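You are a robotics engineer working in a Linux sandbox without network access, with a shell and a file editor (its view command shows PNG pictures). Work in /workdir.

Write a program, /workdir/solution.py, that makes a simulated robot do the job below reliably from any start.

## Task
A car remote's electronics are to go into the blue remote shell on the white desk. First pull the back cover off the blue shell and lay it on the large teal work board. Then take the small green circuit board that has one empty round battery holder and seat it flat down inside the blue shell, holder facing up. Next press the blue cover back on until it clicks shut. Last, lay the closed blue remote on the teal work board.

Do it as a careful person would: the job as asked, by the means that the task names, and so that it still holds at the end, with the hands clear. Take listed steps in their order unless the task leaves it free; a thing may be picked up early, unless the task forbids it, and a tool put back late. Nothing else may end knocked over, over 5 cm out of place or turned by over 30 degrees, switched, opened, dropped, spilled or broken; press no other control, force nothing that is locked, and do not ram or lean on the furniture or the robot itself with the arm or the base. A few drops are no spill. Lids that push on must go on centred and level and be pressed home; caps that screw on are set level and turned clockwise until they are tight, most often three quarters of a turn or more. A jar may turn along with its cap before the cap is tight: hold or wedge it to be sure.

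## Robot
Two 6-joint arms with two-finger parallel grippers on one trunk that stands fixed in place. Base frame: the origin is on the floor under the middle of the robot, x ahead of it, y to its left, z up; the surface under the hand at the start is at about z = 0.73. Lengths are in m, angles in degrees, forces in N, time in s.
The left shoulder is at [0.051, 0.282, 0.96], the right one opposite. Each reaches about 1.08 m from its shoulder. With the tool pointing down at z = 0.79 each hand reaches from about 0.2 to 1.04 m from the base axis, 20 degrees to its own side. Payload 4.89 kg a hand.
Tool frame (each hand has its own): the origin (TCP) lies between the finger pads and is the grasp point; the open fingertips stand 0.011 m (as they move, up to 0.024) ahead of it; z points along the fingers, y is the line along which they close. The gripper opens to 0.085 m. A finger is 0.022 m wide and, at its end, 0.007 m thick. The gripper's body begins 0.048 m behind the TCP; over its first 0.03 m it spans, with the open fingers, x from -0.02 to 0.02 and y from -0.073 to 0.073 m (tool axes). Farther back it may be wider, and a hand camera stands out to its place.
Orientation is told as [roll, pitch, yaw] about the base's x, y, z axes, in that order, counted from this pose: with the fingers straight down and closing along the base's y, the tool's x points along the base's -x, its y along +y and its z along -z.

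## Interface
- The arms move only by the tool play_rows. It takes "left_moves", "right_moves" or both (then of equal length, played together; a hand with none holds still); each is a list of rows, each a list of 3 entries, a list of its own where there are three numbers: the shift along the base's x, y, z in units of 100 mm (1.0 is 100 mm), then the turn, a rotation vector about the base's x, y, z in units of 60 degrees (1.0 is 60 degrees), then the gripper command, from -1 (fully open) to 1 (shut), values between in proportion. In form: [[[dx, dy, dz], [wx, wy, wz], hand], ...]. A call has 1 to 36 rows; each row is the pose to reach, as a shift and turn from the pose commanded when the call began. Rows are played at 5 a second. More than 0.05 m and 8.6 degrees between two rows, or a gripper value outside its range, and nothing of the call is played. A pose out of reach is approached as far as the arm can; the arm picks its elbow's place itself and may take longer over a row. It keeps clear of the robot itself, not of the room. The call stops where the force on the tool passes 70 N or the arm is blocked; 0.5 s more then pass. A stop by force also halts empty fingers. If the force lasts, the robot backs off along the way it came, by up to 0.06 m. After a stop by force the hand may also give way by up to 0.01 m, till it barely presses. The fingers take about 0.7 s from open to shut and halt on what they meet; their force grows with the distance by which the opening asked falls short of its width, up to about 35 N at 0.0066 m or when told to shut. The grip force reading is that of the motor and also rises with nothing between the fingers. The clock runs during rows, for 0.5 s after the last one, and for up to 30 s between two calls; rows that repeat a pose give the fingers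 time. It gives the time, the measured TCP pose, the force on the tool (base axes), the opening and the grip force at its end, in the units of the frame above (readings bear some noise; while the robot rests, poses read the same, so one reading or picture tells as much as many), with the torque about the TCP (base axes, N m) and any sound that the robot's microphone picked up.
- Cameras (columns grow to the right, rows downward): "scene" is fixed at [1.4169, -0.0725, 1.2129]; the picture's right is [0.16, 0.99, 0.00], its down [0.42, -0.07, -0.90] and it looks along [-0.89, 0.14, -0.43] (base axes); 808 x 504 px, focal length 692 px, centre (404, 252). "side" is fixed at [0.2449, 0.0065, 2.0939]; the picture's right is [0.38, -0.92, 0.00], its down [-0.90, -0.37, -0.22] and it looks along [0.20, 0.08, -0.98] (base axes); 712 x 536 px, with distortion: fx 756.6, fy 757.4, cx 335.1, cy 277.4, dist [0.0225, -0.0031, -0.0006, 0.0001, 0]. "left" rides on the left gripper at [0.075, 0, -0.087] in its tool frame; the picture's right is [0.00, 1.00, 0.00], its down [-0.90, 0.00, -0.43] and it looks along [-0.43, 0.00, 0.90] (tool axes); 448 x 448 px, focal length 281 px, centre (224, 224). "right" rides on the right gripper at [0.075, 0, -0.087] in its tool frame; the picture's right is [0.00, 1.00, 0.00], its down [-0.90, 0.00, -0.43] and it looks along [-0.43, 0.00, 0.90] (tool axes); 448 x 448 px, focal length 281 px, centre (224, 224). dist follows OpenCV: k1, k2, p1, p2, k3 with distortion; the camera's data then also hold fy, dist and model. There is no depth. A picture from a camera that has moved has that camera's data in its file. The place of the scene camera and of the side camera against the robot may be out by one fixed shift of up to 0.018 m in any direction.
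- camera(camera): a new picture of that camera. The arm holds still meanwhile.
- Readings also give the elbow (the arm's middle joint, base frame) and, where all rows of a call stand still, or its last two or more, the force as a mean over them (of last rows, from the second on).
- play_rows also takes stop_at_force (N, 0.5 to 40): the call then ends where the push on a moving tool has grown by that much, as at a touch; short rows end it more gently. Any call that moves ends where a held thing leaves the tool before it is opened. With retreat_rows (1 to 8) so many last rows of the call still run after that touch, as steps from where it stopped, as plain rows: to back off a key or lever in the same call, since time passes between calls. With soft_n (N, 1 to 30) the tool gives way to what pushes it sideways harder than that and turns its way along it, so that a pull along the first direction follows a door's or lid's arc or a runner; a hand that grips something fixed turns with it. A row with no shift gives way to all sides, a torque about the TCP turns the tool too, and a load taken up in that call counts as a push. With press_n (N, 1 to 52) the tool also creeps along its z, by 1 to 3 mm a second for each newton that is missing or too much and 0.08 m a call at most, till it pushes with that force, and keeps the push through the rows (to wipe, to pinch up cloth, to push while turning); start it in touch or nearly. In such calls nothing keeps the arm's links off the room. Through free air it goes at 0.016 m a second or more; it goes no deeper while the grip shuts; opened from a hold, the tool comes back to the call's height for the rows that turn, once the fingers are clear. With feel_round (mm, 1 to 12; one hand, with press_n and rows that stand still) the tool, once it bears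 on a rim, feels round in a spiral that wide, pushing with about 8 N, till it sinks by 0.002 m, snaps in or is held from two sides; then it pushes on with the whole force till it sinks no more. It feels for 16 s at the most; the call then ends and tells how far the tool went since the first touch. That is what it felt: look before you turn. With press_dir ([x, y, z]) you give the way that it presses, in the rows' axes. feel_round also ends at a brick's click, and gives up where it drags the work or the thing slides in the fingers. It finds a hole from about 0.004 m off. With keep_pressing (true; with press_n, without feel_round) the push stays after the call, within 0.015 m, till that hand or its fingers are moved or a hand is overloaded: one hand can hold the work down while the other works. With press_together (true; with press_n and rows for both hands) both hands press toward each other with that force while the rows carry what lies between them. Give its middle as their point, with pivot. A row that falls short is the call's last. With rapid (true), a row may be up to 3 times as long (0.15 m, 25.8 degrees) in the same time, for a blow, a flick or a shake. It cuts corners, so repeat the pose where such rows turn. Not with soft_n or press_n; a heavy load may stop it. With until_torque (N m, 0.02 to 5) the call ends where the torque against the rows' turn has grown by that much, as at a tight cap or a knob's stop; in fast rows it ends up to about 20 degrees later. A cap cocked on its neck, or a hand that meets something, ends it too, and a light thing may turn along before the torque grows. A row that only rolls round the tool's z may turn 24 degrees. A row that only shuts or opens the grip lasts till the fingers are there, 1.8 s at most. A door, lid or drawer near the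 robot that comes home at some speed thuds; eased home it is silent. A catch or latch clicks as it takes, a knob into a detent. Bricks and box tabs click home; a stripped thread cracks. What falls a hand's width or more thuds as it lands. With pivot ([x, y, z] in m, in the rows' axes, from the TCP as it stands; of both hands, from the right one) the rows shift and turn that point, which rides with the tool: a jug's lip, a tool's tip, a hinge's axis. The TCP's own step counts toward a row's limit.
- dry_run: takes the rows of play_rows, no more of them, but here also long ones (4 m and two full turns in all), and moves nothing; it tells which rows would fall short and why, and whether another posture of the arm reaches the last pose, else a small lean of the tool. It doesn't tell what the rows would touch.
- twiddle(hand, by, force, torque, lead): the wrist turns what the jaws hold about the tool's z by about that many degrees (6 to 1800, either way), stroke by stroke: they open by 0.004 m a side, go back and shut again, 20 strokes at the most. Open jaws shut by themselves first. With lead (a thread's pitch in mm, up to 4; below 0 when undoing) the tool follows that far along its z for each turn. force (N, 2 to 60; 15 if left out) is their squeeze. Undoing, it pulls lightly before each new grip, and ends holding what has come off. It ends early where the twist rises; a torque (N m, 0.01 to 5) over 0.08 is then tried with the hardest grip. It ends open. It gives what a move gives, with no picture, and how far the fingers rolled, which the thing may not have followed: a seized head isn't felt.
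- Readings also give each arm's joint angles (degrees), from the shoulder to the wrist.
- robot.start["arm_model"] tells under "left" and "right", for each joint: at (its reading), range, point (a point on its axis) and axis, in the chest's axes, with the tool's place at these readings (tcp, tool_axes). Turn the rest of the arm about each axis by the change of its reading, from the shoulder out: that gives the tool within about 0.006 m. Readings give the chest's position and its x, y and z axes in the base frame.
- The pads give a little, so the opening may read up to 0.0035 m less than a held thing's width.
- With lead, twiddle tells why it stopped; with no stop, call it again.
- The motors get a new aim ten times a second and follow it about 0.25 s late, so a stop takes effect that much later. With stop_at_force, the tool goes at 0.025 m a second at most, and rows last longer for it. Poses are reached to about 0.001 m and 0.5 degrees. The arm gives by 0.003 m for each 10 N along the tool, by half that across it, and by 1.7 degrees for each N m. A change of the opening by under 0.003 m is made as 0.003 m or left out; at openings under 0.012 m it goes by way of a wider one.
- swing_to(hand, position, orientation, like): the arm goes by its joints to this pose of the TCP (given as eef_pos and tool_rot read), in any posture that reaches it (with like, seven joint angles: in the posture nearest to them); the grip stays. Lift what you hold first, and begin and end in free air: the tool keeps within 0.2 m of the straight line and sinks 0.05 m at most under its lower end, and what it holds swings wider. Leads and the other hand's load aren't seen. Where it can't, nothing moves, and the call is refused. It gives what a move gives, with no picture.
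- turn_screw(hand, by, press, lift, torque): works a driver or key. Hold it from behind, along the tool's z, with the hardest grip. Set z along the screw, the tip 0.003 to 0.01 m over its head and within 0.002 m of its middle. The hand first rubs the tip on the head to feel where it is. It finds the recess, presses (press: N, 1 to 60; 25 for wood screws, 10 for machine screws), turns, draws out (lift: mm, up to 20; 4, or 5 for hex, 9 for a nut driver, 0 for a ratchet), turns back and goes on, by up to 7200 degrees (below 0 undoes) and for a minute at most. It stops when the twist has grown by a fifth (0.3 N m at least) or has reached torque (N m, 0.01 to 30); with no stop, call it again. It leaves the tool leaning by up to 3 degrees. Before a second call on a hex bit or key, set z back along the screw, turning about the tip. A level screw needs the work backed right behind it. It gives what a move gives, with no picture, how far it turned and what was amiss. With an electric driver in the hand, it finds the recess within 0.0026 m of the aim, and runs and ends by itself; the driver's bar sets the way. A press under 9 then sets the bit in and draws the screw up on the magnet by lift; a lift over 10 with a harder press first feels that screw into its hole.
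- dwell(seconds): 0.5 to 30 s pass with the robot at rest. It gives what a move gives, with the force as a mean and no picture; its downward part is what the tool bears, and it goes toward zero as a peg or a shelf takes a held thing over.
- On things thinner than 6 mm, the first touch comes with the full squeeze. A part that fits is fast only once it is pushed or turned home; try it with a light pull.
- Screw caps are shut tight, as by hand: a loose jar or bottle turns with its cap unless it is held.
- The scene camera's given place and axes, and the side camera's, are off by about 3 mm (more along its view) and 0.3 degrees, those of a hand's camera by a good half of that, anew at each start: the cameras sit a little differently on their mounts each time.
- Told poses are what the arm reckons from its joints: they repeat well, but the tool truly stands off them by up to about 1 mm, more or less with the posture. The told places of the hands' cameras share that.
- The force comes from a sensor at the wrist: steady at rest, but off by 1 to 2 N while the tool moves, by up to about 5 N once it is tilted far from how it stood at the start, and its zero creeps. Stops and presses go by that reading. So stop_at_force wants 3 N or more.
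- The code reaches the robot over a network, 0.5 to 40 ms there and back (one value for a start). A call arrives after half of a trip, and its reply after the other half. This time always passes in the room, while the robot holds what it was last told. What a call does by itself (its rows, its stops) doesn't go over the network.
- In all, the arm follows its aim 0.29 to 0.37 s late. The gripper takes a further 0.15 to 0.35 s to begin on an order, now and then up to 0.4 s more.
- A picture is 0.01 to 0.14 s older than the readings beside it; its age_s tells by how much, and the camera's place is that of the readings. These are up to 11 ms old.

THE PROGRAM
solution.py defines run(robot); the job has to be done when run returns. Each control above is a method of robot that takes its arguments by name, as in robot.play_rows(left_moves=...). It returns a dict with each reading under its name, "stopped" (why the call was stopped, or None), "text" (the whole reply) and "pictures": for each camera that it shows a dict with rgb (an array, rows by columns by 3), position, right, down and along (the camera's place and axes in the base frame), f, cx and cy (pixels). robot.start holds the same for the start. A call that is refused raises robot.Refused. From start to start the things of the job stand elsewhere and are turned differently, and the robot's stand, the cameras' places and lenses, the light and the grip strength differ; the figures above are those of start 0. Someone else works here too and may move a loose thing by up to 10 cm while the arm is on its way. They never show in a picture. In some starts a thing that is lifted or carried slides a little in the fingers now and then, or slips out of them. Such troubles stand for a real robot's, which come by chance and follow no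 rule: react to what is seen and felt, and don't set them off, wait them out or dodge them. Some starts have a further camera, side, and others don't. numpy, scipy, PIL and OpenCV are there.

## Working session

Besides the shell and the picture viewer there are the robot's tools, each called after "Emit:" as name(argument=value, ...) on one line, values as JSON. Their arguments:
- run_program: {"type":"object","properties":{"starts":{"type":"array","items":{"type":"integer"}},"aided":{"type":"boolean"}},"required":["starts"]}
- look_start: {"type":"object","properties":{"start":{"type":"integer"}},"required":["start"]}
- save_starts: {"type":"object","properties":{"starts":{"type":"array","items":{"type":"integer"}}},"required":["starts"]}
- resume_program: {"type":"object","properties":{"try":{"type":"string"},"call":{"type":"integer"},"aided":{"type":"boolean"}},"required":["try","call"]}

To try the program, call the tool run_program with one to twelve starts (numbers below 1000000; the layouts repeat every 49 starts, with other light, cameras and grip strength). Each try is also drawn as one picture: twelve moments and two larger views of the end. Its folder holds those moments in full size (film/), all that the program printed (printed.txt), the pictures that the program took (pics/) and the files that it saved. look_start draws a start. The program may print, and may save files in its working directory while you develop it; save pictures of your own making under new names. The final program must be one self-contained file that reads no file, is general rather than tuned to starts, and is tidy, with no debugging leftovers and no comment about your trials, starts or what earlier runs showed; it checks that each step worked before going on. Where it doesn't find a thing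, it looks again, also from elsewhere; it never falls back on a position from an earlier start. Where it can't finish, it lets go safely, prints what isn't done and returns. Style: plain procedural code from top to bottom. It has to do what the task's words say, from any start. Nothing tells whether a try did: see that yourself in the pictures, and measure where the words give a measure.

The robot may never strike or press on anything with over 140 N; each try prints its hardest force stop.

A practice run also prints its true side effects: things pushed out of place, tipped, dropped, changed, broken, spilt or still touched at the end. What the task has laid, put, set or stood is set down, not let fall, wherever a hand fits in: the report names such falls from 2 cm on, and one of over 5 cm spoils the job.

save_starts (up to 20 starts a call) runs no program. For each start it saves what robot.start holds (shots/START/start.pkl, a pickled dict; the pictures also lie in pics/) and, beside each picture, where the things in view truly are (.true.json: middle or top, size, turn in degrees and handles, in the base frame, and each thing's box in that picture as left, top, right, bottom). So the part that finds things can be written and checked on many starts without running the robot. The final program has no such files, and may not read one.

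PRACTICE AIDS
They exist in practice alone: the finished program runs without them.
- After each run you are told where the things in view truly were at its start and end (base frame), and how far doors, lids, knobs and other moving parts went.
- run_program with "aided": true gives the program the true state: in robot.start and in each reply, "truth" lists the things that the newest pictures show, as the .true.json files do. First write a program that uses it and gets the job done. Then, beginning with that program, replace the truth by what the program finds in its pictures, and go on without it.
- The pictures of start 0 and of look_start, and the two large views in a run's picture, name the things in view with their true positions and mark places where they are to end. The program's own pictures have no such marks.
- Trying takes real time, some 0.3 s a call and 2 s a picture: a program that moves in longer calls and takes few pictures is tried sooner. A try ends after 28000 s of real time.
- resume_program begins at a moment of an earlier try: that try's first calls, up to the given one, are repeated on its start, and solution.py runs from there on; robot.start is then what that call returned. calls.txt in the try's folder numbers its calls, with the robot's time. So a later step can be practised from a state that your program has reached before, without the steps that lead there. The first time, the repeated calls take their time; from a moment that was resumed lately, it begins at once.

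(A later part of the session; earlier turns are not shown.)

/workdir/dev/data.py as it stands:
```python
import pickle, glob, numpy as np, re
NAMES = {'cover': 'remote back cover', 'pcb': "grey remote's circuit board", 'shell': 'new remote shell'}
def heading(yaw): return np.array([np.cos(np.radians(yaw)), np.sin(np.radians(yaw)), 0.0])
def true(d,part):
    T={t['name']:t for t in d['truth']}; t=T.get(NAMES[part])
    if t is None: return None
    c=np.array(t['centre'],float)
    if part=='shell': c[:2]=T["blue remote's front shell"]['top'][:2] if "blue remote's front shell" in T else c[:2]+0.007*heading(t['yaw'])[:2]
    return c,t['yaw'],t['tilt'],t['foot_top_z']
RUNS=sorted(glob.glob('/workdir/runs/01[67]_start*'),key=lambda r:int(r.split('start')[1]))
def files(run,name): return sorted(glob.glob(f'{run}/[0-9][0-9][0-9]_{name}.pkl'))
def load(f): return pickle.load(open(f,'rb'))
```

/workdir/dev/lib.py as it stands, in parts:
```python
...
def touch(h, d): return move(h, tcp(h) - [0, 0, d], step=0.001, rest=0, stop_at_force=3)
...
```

```bash
cd /workdir/dev; cat > src.py <<'EOF'
"""Opens the blue remote, seats the circuit board in it, closes it and lays it on the work board.

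The hand cameras find the parts by colour and measure them by fitting their outlines; heights are
confirmed by touch. A pose is [x, y, z, yaw], with the part's x axis towards its wide end. For the
shell and the cover, z is that of the assembled remote's underside.
"""
import cv2
import numpy as np
from scipy.ndimage import gaussian_filter1d, map_coordinates
from scipy.optimize import least_squares
from scipy.spatial.transform import Rotation

LEFT, RIGHT = 'left', 'right'
OTHER = {LEFT: RIGHT, RIGHT: LEFT}
UP = np.array([0.0, 0.0, 1.0])

DESK = 0.730                # height of the desk
BOARD = DESK + 0.012        # top of the work board
CARRY = DESK + 0.030        # underside of a carried part
REMOTE_TOP = 0.0157         # top of the cover over the remote's underside
RIM_TOP = 0.0085            # top of the shell's rim
SHELL_FLOOR = 0.006         # where the circuit board lies in the shell
PCB_FACE = 0.0012           # thickness of the bare circuit board
HOLDER_X = 0.0158           # middle of the battery holder along the circuit board
CAMERA_X = 0.075            # distance of a hand camera from the tool's axis
OPEN_YAW, OPEN_PITCH = -55.0, 65.0  # how the right hand leans in under the left one

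PARKING = {LEFT: [0.52, 0.26, 0.98], RIGHT: [0.52, -0.36, 0.98]}
LOOKOUTS = {LEFT: [(0.62, -0.05, 0), (0.60, 0.12, 0), (0.72, -0.10, 0), (0.52, -0.10, -60), (0.70, 0.20, -60)],
            RIGHT: [(0.62, -0.15, 0), (0.76, -0.24, 0), (0.62, -0.15, 90), (0.52, -0.26, 0), (0.70, 0.0, 0)]}

state = {}


class Setback(Exception):
    """A check failed: whatever is held is set down and the scene is looked at afresh."""


# ---------------------------------------------------------------- geometry

def wrap(angle):
    return (angle + 180.0) % 360.0 - 180.0


def heading(yaw):
    return np.array([np.cos(np.radians(yaw)), np.sin(np.radians(yaw)), 0.0])


def spin(yaw):
    return np.column_stack([heading(yaw), heading(yaw + 90), UP])


def tool_axes(yaw, pitch=0.0, roll=0.0):
    return Rotation.from_euler('xyz', [roll, pitch, yaw], degrees=True).as_matrix() @ np.diag([-1.0, 1.0, -1.0])


def to_base(pose, points):
    return np.asarray(points) @ spin(pose[3]).T + pose[:3]


def apart(a, b, distance, angle):
    return np.linalg.norm(a[:2] - b[:2]) > distance or abs(wrap(a[3] - b[3])) > angle


def contour(half, levels, channel, sign=1):
    """Edge points of a symmetric outline, given by half of its corners and its (height, inset) levels in mm.

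    The channel's value falls outwards across the edge; with sign -1 it rises.
    """
    corners = np.array(half) / 1000
    corners = np.vstack([corners * [1, -1], corners[::-1]])
    points, tangents = [], []
    for a, b in zip(corners, np.roll(corners, -1, axis=0)):
        length = np.linalg.norm(b - a)
        count = max(1, int(length / 0.002))
        for share in (np.arange(count) + 1) / (count + 1):
            points.append([*(a + share * (b - a)), 0.0])
            tangents.append([*((b - a) / length), 0.0])
    outward = np.cross(tangents, UP)
    rings = np.array([points + (height * UP - inset * outward) / 1000 for height, inset in levels])
    return {'corners': corners, 'rings': rings, 'tangents': np.array(tangents), 'channel': channel, 'sign': sign}


MODELS = {
    'pcb': [contour([(-33.9, 10), (3.5, 15.5), (28, 14.55), (33.5, 8)], [(0, 0), (1.2, 0)], 'green'),
            contour([(10.9, 1.3), (12.2, 3.6), (14.5, 4.9), (17.1, 4.9), (19.4, 3.6), (20.7, 1.3)],
                    [(1.5, 0)], 'green', -1)],
    'cover': [contour([(-37.6, 7), (-37, 10), (-35.2, 12.8), (-32.5, 14.5), (-29.5, 15.2), (2, 19.4), (6, 19.65),
                       (27, 18.5), (30.5, 17.8), (33.6, 15.8), (36.2, 12.7), (37.6, 9.3), (37.9, 6)],
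                      [(8.7, 0.6), (13, 0.05), (15, 0.45)], 'blue'),
              contour([(-30, 11), (-26, 11)], [(15.7, 0)], 'blue', -1)],
    'shell': [contour([(-35.1, 11.1), (3.8, 16.9), (29, 15.9), (35.1, 9.1)], [(8.5, 0)], 'cavity')],
}
COLOUR = {'pcb': 'green', 'cover': 'blue', 'shell': 'blue'}
NAME = {'pcb': 'the circuit board', 'cover': 'the cover', 'shell': 'the shell'}


# ---------------------------------------------------------------- pictures

def desk_white(rgb):
    """The colour of the white desk in a picture that shows much of it."""
    high, low = rgb.max(-1), rgb.min(-1)
    return np.median(rgb[(low > 0.62 * high) & (high < 254) & (high > 0.6 * np.percentile(high, 90))], axis=0)


def develop(shot, white, shift):
    """A picture's camera, corrected by shift, and the colour channels in which the parts stand out."""
    rgb = (shot['rgb'] / white).astype(np.float32)
    red, green, blue = np.moveaxis(rgb, -1, 0)
    high, low = rgb.max(-1), rgb.min(-1)
    axes = np.column_stack([shot['right'], shot['down'], shot['along']])
    yaw = np.degrees(np.arctan2(axes[1, 0], axes[0, 0])) - 90
    return {'origin': shot['position'] + spin(yaw) @ shift, 'axes': axes, 'yaw': yaw, 'f': shot['f'],
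            'centre': np.array([shot['cx'], shot['cy']]) - 0.5,
            'bright': high + 0.1,
            'green': green - 0.5 * (red + blue),
            'blue': blue - 1.35 * green + 0.35 * red,
            'teal': np.minimum(green - red, 4 * (blue - green)) / (high + 0.1),
            'cavity': -0.3 * (low + 0.02) / (high + 0.02) - 0.1 * np.log(red + green + 0.1)}


def project(pic, points):
    rays = (points - pic['origin']) @ pic['axes']
    return pic['centre'] + pic['f'] * rays[..., :2] / np.maximum(rays[..., 2:], 0.01)


def top_view(pic, image, z, step):
    """The image as a map of the plane at height z, and the base position of each of its cells."""
    height = pic['origin'][2] - z
    middle = pic['origin'] + pic['axes'][:, 2] * height / -pic['axes'][2, 2]
    span = np.arange(-height, height, step)
    cells = np.stack(np.broadcast_arrays(middle[0] + span, middle[1] + span[:, None], z), axis=-1)
    return cv2.remap(image, project(pic, cells).astype(np.float32), None, cv2.INTER_LINEAR), cells


def find_edges(pic, pose, outline, reach):
    """Looks for the outline within reach of its place: model points, edge pixels, normals and which are clear."""
    pixels = project(pic, to_base(pose, outline['rings']))
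    along = project(pic, to_base(pose, outline['rings'][0] + 0.001 * outline['tangents'])) - pixels[0]
    along /= np.linalg.norm(along, axis=1, keepdims=True)
    normals = along[:, ::-1] * [-1, 1]
    index = np.arange(len(normals))
    ring = (pixels * normals).sum(-1).argmax(0)
    points, pixels = outline['rings'][ring, index], pixels[ring, index]

    reach = max(2.0, reach * pic['f'] / np.linalg.norm(pose[:3] - pic['origin']))
    steps = np.arange(-reach - 3, reach + 3.1, 0.25)
    lines = pixels[:, None] + steps[:, None] * normals[:, None]
    profiles = np.mean([map_coordinates(pic[outline['channel']], (lines + side * along[:, None]).T[::-1],
                                        order=1, mode='nearest').T for side in (-1.2, 0, 1.2)], axis=0)
    slopes = -4 * outline['sign'] * gaussian_filter1d(profiles, 3, axis=1, order=1)[:, 11:-11]
    best = slopes[:, 1:-1].argmax(1) + 1
    before, peak, after = (slopes[index, best + k] for k in (-1, 0, 1))
    offsets = steps[11 + best] + 0.125 * (before - after) / np.minimum(before - 2 * peak + after, -1e-9)
    inside = (np.abs(pixels - pic['centre']) < pic['centre'] - 3).all(1)
    clear = inside & (peak > np.maximum(before, after)) & (peak > max(0.01, 0.25 * np.percentile(peak, 70)))
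    return points, pixels + offsets[:, None] * normals, normals, clear


def fit(pics, part, guess, reach, slack=0.008):
    """Fits a part's model to pictures; its height may differ from the guess by about slack.

    Returns the pose and the share of the model that the worst of the pictures bears out.
    """
    pose = np.array(guess, float)
    units = np.array([0.001, 0.001, min(0.001, slack), 1.0])
    for reach in (reach, 0.5 * reach, 0.25 * reach, 0.0):
        edges = [(pic, k, *find_edges(pic, pose, outline, reach))
                 for pic in pics for k, outline in enumerate(MODELS[part])]

        def misses(x):
            # x[4:] lets each outline appear a little fatter or thinner, as blur makes it
            return [(((found - project(pic, to_base(pose + x[:4] * units, points))) * normals).sum(1) - x[4 + k])[clear]
                    for pic, k, points, found, normals, clear in edges]

        def cost(x):
            return np.concatenate(misses(x) + [[(pose[2] + x[2] * units[2] - guess[2]) / slack], x[4:], 0.01 * x])

        x = least_squares(cost, np.zeros(4 + len(MODELS[part])), loss='soft_l1', f_scale=0.3, max_nfev=8).x
        shares = [np.sum(np.abs(miss) < 1.0) / len(edge[2]) for miss, edge in zip(misses(x), edges)]
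        pose = pose + x[:4] * units
    return pose, np.reshape(shares, (len(pics), -1)).mean(1).min()


def likely_places(pic, part, z):
    """Rough poses of the patches that are most like the part in colour and shape."""
    step, size = 0.0015, 71
    plane = z + MODELS[part][0]['rings'][-1, 0, 2]
    view, cells = top_view(pic, np.clip(pic[COLOUR[part]] / pic['bright'], 0, 0.3), plane, step)
    yaws = np.arange(0, 360, 10)
    scores = []
    for yaw in yaws:
        body = np.zeros((size, size), np.uint8)
        corners = MODELS[part][0]['corners'] @ spin(yaw)[:2, :2].T / step + size // 2
        cv2.fillConvexPoly(body, np.round(corners * 16).astype(np.int32), 1, shift=4)
        border = cv2.dilate(body, cv2.getStructuringElement(cv2.MORPH_ELLIPSE, (11, 11))) - body
        scores.append(cv2.filter2D(view, -1, body / body.sum() - border / border.sum(),
                                   borderType=cv2.BORDER_CONSTANT))
    score, turn = np.max(scores, axis=0), np.argmax(scores, axis=0)
    places = []
    while len(places) < 3 and score.max() > 0.04:
        cell = np.unravel_index(score.argmax(), score.shape)
        places.append(np.array([*cells[cell][:2], z, yaws[turn[cell]]]))
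        score[np.linalg.norm(cells - cells[cell], axis=-1) < 0.035] = 0
    return places


def detect(pic, part, z=DESK + 0.002, slack=0.008):
    """The part's pose in the picture, or None. A blue patch counts as the part that it fits best."""
    rivals = [name for name in MODELS if COLOUR[name] == COLOUR[part]]
    for place in likely_places(pic, part, z):
        fits = [(*fit([pic], name, place + [0, 0, 0, turn], 0.005, slack), name)
                for name in rivals for turn in (0, 180)]
        pose, share, name = max(fits, key=lambda result: result[1])
        if name == part and share > 0.62 and abs(pose[2] - z) < 0.03:
            return pose
    return None


def shell_around(pics, pcb):
    """The pose of the shell if the circuit board lies flat down inside it, else None."""
    shell, share = fit(pics, 'shell', pcb - [0, 0, SHELL_FLOOR, 0], 0.002, slack=0.001)
    cavity = MODELS['shell'][0]['corners'].astype(np.float32) * 1000
    corners = (to_base(pcb, np.pad(MODELS['pcb'][0]['corners'], ((0, 0), (0, 1)))) - shell[:3]) @ spin(shell[3])
    overhang = -min(cv2.pointPolygonTest(cavity, (x, y), True) for x, y, _ in corners * 1000) / 1000
    flat = pcb[2] - shell[2] < SHELL_FLOOR + 0.0012
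    return shell if share > 0.5 and overhang < 0.0009 and flat else None


def board_room(pic):
    """For each cell of a map of the work board, the distance to the nearest thing that is not bare board."""
    step = 0.002
    view, cells = top_view(pic, cv2.GaussianBlur(pic['teal'], (0, 0), 1.5), BOARD, step)
    bare = cv2.morphologyEx((view > 0.13).astype(np.uint8), cv2.MORPH_CLOSE, np.ones((3, 3), np.uint8))
    return cv2.distanceTransform(np.pad(bare, 1), cv2.DIST_L2, 5)[1:-1, 1:-1] * step, cells


def board_share(pic, pose):
    """The share of a part's close surroundings that is work board."""
    outline = MODELS['cover'][0]
    points = to_base(pose, outline['rings'][0] + 0.009 * np.cross(outline['tangents'], UP))
    return np.mean(map_coordinates(pic['teal'], project(pic, points).T[::-1], order=1) > 0.1)
EOF
cat > t1.py <<'EOF'
import sys,time; sys.path.insert(0,'/workdir/dev')
import src; from src import *
from data import RUNS,files,load,true
np.set_printoptions(precision=2,suppress=True,linewidth=200)
W={}
def pic(run,d):
    h=d['hand']
    if (run,h) not in W: W[run,h]=desk_white(load(files(run,'survey')[0 if h=='right' else 2])['pic']['rgb'].astype(np.float32))
    return develop(d['pic'],W[run,h],np.zeros(3))
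def trial(p,part,z=DESK+0.002):
    out=[]
    rivals=[n for n in MODELS if COLOUR[n]==COLOUR[part]]
    for place in likely_places(p,part,z):
        out.append([(*fit([p],n,place+[0,0,0,t],0.005),n) for n in rivals for t in (0,180)])
    return out
if __name__=='__main__':
  names=sys.argv[1].split(','); parts=sys.argv[2].split(','); idx=[int(a) for a in sys.argv[3].split(',')] if len(sys.argv)>3 else None
  t0=time.time(); n=0
  for part in parts:
   for name in names:
    good=[];bad=[];flip=[];err=[]
    for run in RUNS:
        fs=files(run,name)
        for i,f in enumerate(fs):
            if idx and i not in idx: continue
            d=load(f); p=pic(run,d); t=true(d,part); n+=1
            res=trial(p,part); best=0
            for c in res:
                pose,share,nm=max(c,key=lambda r:r[1])
                hit=t is not None and np.linalg.norm(pose[:2]-t[0][:2])<0.012 and abs(wrap(pose[3]-t[1]))<6
                if nm==part and hit and not best: best=share; err.append([*(pose[:2]-t[0][:2])*1e3,pose[2]*1e3-730,wrap(pose[3]-t[1])]); flip.append(sorted(r[1] for r in c)[-2])
                elif nm==part and not hit:
                    bad.append(share)
                    if share>0.55: print('   false',f[-28:],part,'%.2f'%share,pose,t and t[:2])
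            if t is not None:
                good.append(best)
                if best<0.7: print('   weak',f[-28:],part,'%.2f'%best,project(p,t[0]).round(),[['%.2f'%r[1] for r in c] for c in res][:2])
    print(part,name,'n',len(good),'share',np.percentile(good,[0,10,50]),'second max %.2f'%max(flip+[0]),'false max %.2f'%max(bad+[0]),'err',np.mean(err,0),np.std(err,0))
  print((time.time()-t0)/n)
EOF
OMP_NUM_THREADS=1 python3 t1.py survey cover,pcb
```

```text
   weak ns/016_start3/003_survey.pkl cover 0.00 [116. 234.] [['0.91', '0.33', '0.97', '0.58'], ['0.28', '0.16', '0.46', '0.38']]
   weak s/017_start21/001_survey.pkl cover 0.00 [231. 218.] [['0.92', '0.36', '1.00', '0.69'], ['0.25', '0.11', '0.48', '0.23']]
   false s/017_start33/003_survey.pkl cover 0.90 [  0.53  -0.09   0.74 179.52] None
cover survey n 47 share [0.   0.88 0.96] second max 0.93 false max 0.90 err [-0.65  1.04  2.28 -0.06] [1.53 2.26 4.61 0.29]
   false ns/016_start0/003_survey.pkl pcb 0.63 [ 0.67 -0.09  0.73 26.75] (array([ 0.7 , -0.08,  0.73]), 37.0)
   weak ns/016_start0/003_survey.pkl pcb 0.00 [ 94. 280.] [['0.63', '0.18'], ['0.17', '0.12']]
   false ns/017_start1/003_survey.pkl pcb 0.58 [  0.66  -0.15   0.73 202.04] (array([ 0.63, -0.16,  0.73]), 21.0)
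   false ns/017_start2/003_survey.pkl pcb 0.63 [  0.65  -0.12   0.73 325.25] (array([ 0.67, -0.14,  0.73]), 146.0)
   false ns/016_start3/003_survey.pkl pcb 0.62 [ 0.54 -0.09  0.73  2.9 ] (array([ 0.57, -0.1 ,  0.73]), -175.0)
   weak ns/017_start5/003_survey.pkl pcb 0.00 [  5. 145.] [['0.22', '0.25'], ['0.15', '0.16']]
   weak s/017_start12/003_survey.pkl pcb 0.00 [ -2. 187.] [['0.19', '0.26'], ['0.22', '0.23']]
   weak s/017_start17/003_survey.pkl pcb 0.00 [-39. 373.] [['0.31', '0.36'], ['0.18', '0.13']]
   weak s/017_start17/004_survey.pkl pcb 0.00 [ 63. 373.] [['0.15', '0.16'], ['0.00', '0.18']]
   weak s/017_start21/003_survey.pkl pcb 0.00 [-45. 171.] [['0.31', '0.24'], ['0.22', '0.22']]
   false s/017_start21/004_survey.pkl pcb 0.64 [  0.56  -0.21   0.73 250.45] (array([ 0.55, -0.25,  0.73]), 71.0)
   false s/017_start21/004_survey.pkl pcb 0.65 [ 0.54 -0.27  0.73 62.89] (array([ 0.55, -0.25,  0.73]), 71.0)
   false s/017_start33/003_survey.pkl pcb 0.63 [  0.46  -0.07   0.73 250.05] (array([ 0.45, -0.1 ,  0.73]), 70.0)
   false s/017_start33/004_survey.pkl pcb 0.64 [  0.46  -0.07   0.73 249.77] (array([ 0.45, -0.1 ,  0.73]), 70.0)
   weak s/017_start37/001_survey.pkl pcb 0.56 [208. 362.] [['0.56', '0.49'], ['0.23', '0.17']]
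   weak s/017_start37/002_survey.pkl pcb 0.62 [ 51. 195.] [['0.62', '0.41'], ['0.18', '0.13']]
   weak s/017_start37/003_survey.pkl pcb 0.00 [ 42. 374.] [['0.20', '0.17'], ['0.24', '0.13']]
   weak s/017_start40/003_survey.pkl pcb 0.00 [-84. 158.] [['0.21', '0.19'], ['0.24', '0.17']]
   false s/017_start40/004_survey.pkl pcb 0.63 [  0.57  -0.3    0.73 171.76] (array([ 0.53, -0.3 ,  0.73]), -9.0)
   weak s/017_start45/003_survey.pkl pcb 0.67 [ 32. 333.] [['0.35', '0.67'], ['0.06', '0.05']]
pcb survey n 48 share [0.   0.   0.99] second max 0.57 false max 0.65 err [-0.11  0.27 -2.55 -0.  ] [1.41 1.35 2.55 0.4 ]
0.533922977745533
```

```bash
cd /workdir; ls; ls dev; cat dev/src.py
```

```text
dev
pics
runs
shots
solution.py
start0
base.py
calL.pkl
calR.pkl
collect.py
colors.py
crops.py
data.py
f1.py
f10.py
f11.py
f2.py
f3.py
f4.py
f5.py
f6.py
f7.py
f8.py
f9.py
fitdev.py
kin.py
lib.py
m_right.png
m_side.png
mont.py
ortho.py
pm.py
src.py
summ.py
t1.py
t_cover.py
t_cover2.py
v.png
v2.png
"""Opens the blue remote, seats the circuit board in it, closes it and lays it on the work board.

The hand cameras find the parts by colour and measure them by fitting their outlines; heights are
confirmed by touch. A pose is [x, y, z, yaw], with the part's x axis towards its wide end. For the
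shell and the cover, z is that of the assembled remote's underside.
"""
import cv2
import numpy as np
from scipy.ndimage import gaussian_filter1d, map_coordinates
from scipy.optimize import least_squares
from scipy.spatial.transform import Rotation

LEFT, RIGHT = 'left', 'right'
OTHER = {LEFT: RIGHT, RIGHT: LEFT}
UP = np.array([0.0, 0.0, 1.0])

DESK = 0.730                # height of the desk
BOARD = DESK + 0.012        # top of the work board
CARRY = DESK + 0.030        # underside of a carried part
REMOTE_TOP = 0.0157         # top of the cover over the remote's underside
RIM_TOP = 0.0085            # top of the shell's rim
SHELL_FLOOR = 0.006         # where the circuit board lies in the shell
PCB_FACE = 0.0012           # thickness of the bare circuit board
HOLDER_X = 0.0158           # middle of the battery holder along the circuit board
CAMERA_X = 0.075            # distance of a hand camera from the tool's axis
OPEN_YAW, OPEN_PITCH = -55.0, 65.0  # how the right hand leans in under the left one

PARKING = {LEFT: [0.52, 0.26, 0.98], RIGHT: [0.52, -0.36, 0.98]}
LOOKOUTS = {LEFT: [(0.62, -0.05, 0), (0.60, 0.12, 0), (0.72, -0.10, 0), (0.52, -0.10, -60), (0.70, 0.20, -60)],
            RIGHT: [(0.62, -0.15, 0), (0.76, -0.24, 0), (0.62, -0.15, 90), (0.52, -0.26, 0), (0.70, 0.0, 0)]}

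state = {}


class Setback(Exception):
    """A check failed: whatever is held is set down and the scene is looked at afresh."""


# ---------------------------------------------------------------- geometry

def wrap(angle):
    return (angle + 180.0) % 360.0 - 180.0


def heading(yaw):
    return np.array([np.cos(np.radians(yaw)), np.sin(np.radians(yaw)), 0.0])


def spin(yaw):
    return np.column_stack([heading(yaw), heading(yaw + 90), UP])


def tool_axes(yaw, pitch=0.0, roll=0.0):
    return Rotation.from_euler('xyz', [roll, pitch, yaw], degrees=True).as_matrix() @ np.diag([-1.0, 1.0, -1.0])


def to_base(pose, points):
    return np.asarray(points) @ spin(pose[3]).T + pose[:3]


def apart(a, b, distance, angle):
    return np.linalg.norm(a[:2] - b[:2]) > distance or abs(wrap(a[3] - b[3])) > angle


def contour(half, levels, channel, sign=1):
    """Edge points of a symmetric outline, given by half of its corners and its (height, inset) levels in mm.

    The channel's value falls outwards across the edge; with sign -1 it rises.
    """
    corners = np.array(half) / 1000
    corners = np.vstack([corners * [1, -1], corners[::-1]])
    points, tangents = [], []
    for a, b in zip(corners, np.roll(corners, -1, axis=0)):
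        length = np.linalg.norm(b - a)
        count = max(1, int(length / 0.002))
        for share in (np.arange(count) + 1) / (count + 1):
            points.append([*(a + share * (b - a)), 0.0])
            tangents.append([*((b - a) / length), 0.0])
    outward = np.cross(tangents, UP)
    rings = np.array([points + (height * UP - inset * outward) / 1000 for height, inset in levels])
    return {'corners': corners, 'rings': rings, 'tangents': np.array(tangents), 'channel': channel, 'sign': sign}


MODELS = {
    'pcb': [contour([(-33.9, 10), (3.5, 15.5), (28, 14.55), (33.5, 8)], [(0, 0), (1.2, 0)], 'green'),
            contour([(10.9, 1.3), (12.2, 3.6), (14.5, 4.9), (17.1, 4.9), (19.4, 3.6), (20.7, 1.3)],
                    [(1.5, 0)], 'green', -1)],
    'cover': [contour([(-37.6, 7), (-37, 10), (-35.2, 12.8), (-32.5, 14.5), (-29.5, 15.2), (2, 19.4), (6, 19.65),
                       (27, 18.5), (30.5, 17.8), (33.6, 15.8), (36.2, 12.7), (37.6, 9.3), (37.9, 6)],
                      [(8.7, 0.6), (13, 0.05), (15, 0.45)], 'blue'),
              contour([(-30, 11), (-26, 11)], [(15.7, 0)], 'blue', -1)],
    'shell': [contour([(-35.1, 11.1), (3.8, 16.9), (29, 15.9), (35.1, 9.1)], [(8.5, 0)], 'cavity')],
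}
COLOUR = {'pcb': 'green', 'cover': 'blue', 'shell': 'blue'}
NAME = {'pcb': 'the circuit board', 'cover': 'the cover', 'shell': 'the shell'}


# ---------------------------------------------------------------- pictures

def desk_white(rgb):
    """The colour of the white desk in a picture that shows much of it."""
    high, low = rgb.max(-1), rgb.min(-1)
    return np.median(rgb[(low > 0.62 * high) & (high < 254) & (high > 0.6 * np.percentile(high, 90))], axis=0)


def develop(shot, white, shift):
    """A picture's camera, corrected by shift, and the colour channels in which the parts stand out."""
    rgb = (shot['rgb'] / white).astype(np.float32)
    red, green, blue = np.moveaxis(rgb, -1, 0)
    high, low = rgb.max(-1), rgb.min(-1)
    axes = np.column_stack([shot['right'], shot['down'], shot['along']])
    yaw = np.degrees(np.arctan2(axes[1, 0], axes[0, 0])) - 90
    return {'origin': shot['position'] + spin(yaw) @ shift, 'axes': axes, 'yaw': yaw, 'f': shot['f'],
            'centre': np.array([shot['cx'], shot['cy']]) - 0.5,
            'bright': high + 0.1,
            'green': green - 0.5 * (red + blue),
            'blue': blue - 1.35 * green + 0.35 * red,
            'teal': np.minimum(green - red, 4 * (blue - green)) / (high + 0.1),
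            'cavity': -0.3 * (low + 0.02) / (high + 0.02) - 0.1 * np.log(red + green + 0.1)}


def project(pic, points):
    rays = (points - pic['origin']) @ pic['axes']
    return pic['centre'] + pic['f'] * rays[..., :2] / np.maximum(rays[..., 2:], 0.01)


def top_view(pic, image, z, step):
    """The image as a map of the plane at height z, and the base position of each of its cells."""
    height = pic['origin'][2] - z
    middle = pic['origin'] + pic['axes'][:, 2] * height / -pic['axes'][2, 2]
    span = np.arange(-height, height, step)
    cells = np.stack(np.broadcast_arrays(middle[0] + span, middle[1] + span[:, None], z), axis=-1)
    return cv2.remap(image, project(pic, cells).astype(np.float32), None, cv2.INTER_LINEAR), cells


def find_edges(pic, pose, outline, reach):
    """Looks for the outline within reach of its place: model points, edge pixels, normals and which are clear."""
    pixels = project(pic, to_base(pose, outline['rings']))
    along = project(pic, to_base(pose, outline['rings'][0] + 0.001 * outline['tangents'])) - pixels[0]
    along /= np.linalg.norm(along, axis=1, keepdims=True)
    normals = along[:, ::-1] * [-1, 1]
    index = np.arange(len(normals))
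    ring = (pixels * normals).sum(-1).argmax(0)
    points, pixels = outline['rings'][ring, index], pixels[ring, index]

    reach = max(2.0, reach * pic['f'] / np.linalg.norm(pose[:3] - pic['origin']))
    steps = np.arange(-reach - 3, reach + 3.1, 0.25)
    lines = pixels[:, None] + steps[:, None] * normals[:, None]
    profiles = np.mean([map_coordinates(pic[outline['channel']], (lines + side * along[:, None]).T[::-1],
                                        order=1, mode='nearest').T for side in (-1.2, 0, 1.2)], axis=0)
    slopes = -4 * outline['sign'] * gaussian_filter1d(profiles, 3, axis=1, order=1)[:, 11:-11]
    best = slopes[:, 1:-1].argmax(1) + 1
    before, peak, after = (slopes[index, best + k] for k in (-1, 0, 1))
    offsets = steps[11 + best] + 0.125 * (before - after) / np.minimum(before - 2 * peak + after, -1e-9)
    inside = (np.abs(pixels - pic['centre']) < pic['centre'] - 3).all(1)
    clear = inside & (peak > np.maximum(before, after)) & (peak > max(0.01, 0.25 * np.percentile(peak, 70)))
    return points, pixels + offsets[:, None] * normals, normals, clear


def fit(pics, part, guess, reach, slack=0.008):
    """Fits a part's model to pictures; its height may differ from the guess by about slack.

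    Returns the pose and the share of the model that the worst of the pictures bears out.
    """
    pose = np.array(guess, float)
    units = np.array([0.001, 0.001, min(0.001, slack), 1.0])
    for reach in (reach, 0.5 * reach, 0.25 * reach, 0.0):
        edges = [(pic, k, *find_edges(pic, pose, outline, reach))
                 for pic in pics for k, outline in enumerate(MODELS[part])]

        def misses(x):
            # x[4:] lets each outline appear a little fatter or thinner, as blur makes it
            return [(((found - project(pic, to_base(pose + x[:4] * units, points))) * normals).sum(1) - x[4 + k])[clear]
                    for pic, k, points, found, normals, clear in edges]

        def cost(x):
            return np.concatenate(misses(x) + [[(pose[2] + x[2] * units[2] - guess[2]) / slack], x[4:], 0.01 * x])

        x = least_squares(cost, np.zeros(4 + len(MODELS[part])), loss='soft_l1', f_scale=0.3, max_nfev=8).x
        shares = [np.sum(np.abs(miss) < 1.0) / len(edge[2]) for miss, edge in zip(misses(x), edges)]
        pose = pose + x[:4] * units
    return pose, np.reshape(shares, (len(pics), -1)).mean(1).min()


def likely_places(pic, part, z):
    """Rough poses of the patches that are most like the part in colour and shape."""
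    step, size = 0.0015, 71
    plane = z + MODELS[part][0]['rings'][-1, 0, 2]
    view, cells = top_view(pic, np.clip(pic[COLOUR[part]] / pic['bright'], 0, 0.3), plane, step)
    yaws = np.arange(0, 360, 10)
    scores = []
    for yaw in yaws:
        body = np.zeros((size, size), np.uint8)
        corners = MODELS[part][0]['corners'] @ spin(yaw)[:2, :2].T / step + size // 2
        cv2.fillConvexPoly(body, np.round(corners * 16).astype(np.int32), 1, shift=4)
        border = cv2.dilate(body, cv2.getStructuringElement(cv2.MORPH_ELLIPSE, (11, 11))) - body
        scores.append(cv2.filter2D(view, -1, body / body.sum() - border / border.sum(),
                                   borderType=cv2.BORDER_CONSTANT))
    score, turn = np.max(scores, axis=0), np.argmax(scores, axis=0)
    places = []
    while len(places) < 3 and score.max() > 0.04:
        cell = np.unravel_index(score.argmax(), score.shape)
        places.append(np.array([*cells[cell][:2], z, yaws[turn[cell]]]))
        score[np.linalg.norm(cells - cells[cell], axis=-1) < 0.035] = 0
    return places


def detect(pic, part, z=DESK + 0.002, slack=0.008):
    """The part's pose in the picture, or None. A blue patch counts as the part that it fits best."""
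    rivals = [name for name in MODELS if COLOUR[name] == COLOUR[part]]
    for place in likely_places(pic, part, z):
        fits = [(*fit([pic], name, place + [0, 0, 0, turn], 0.005, slack), name)
                for name in rivals for turn in (0, 180)]
        pose, share, name = max(fits, key=lambda result: result[1])
        if name == part and share > 0.62 and abs(pose[2] - z) < 0.03:
            return pose
    return None


def shell_around(pics, pcb):
    """The pose of the shell if the circuit board lies flat down inside it, else None."""
    shell, share = fit(pics, 'shell', pcb - [0, 0, SHELL_FLOOR, 0], 0.002, slack=0.001)
    cavity = MODELS['shell'][0]['corners'].astype(np.float32) * 1000
    corners = (to_base(pcb, np.pad(MODELS['pcb'][0]['corners'], ((0, 0), (0, 1)))) - shell[:3]) @ spin(shell[3])
    overhang = -min(cv2.pointPolygonTest(cavity, (x, y), True) for x, y, _ in corners * 1000) / 1000
    flat = pcb[2] - shell[2] < SHELL_FLOOR + 0.0012
    return shell if share > 0.5 and overhang < 0.0009 and flat else None


def board_room(pic):
    """For each cell of a map of the work board, the distance to the nearest thing that is not bare board."""
    step = 0.002
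    view, cells = top_view(pic, cv2.GaussianBlur(pic['teal'], (0, 0), 1.5), BOARD, step)
    bare = cv2.morphologyEx((view > 0.13).astype(np.uint8), cv2.MORPH_CLOSE, np.ones((3, 3), np.uint8))
    return cv2.distanceTransform(np.pad(bare, 1), cv2.DIST_L2, 5)[1:-1, 1:-1] * step, cells


def board_share(pic, pose):
    """The share of a part's close surroundings that is work board."""
    outline = MODELS['cover'][0]
    points = to_base(pose, outline['rings'][0] + 0.009 * np.cross(outline['tangents'], UP))
    return np.mean(map_coordinates(pic['teal'], project(pic, points).T[::-1], order=1) > 0.1)
```

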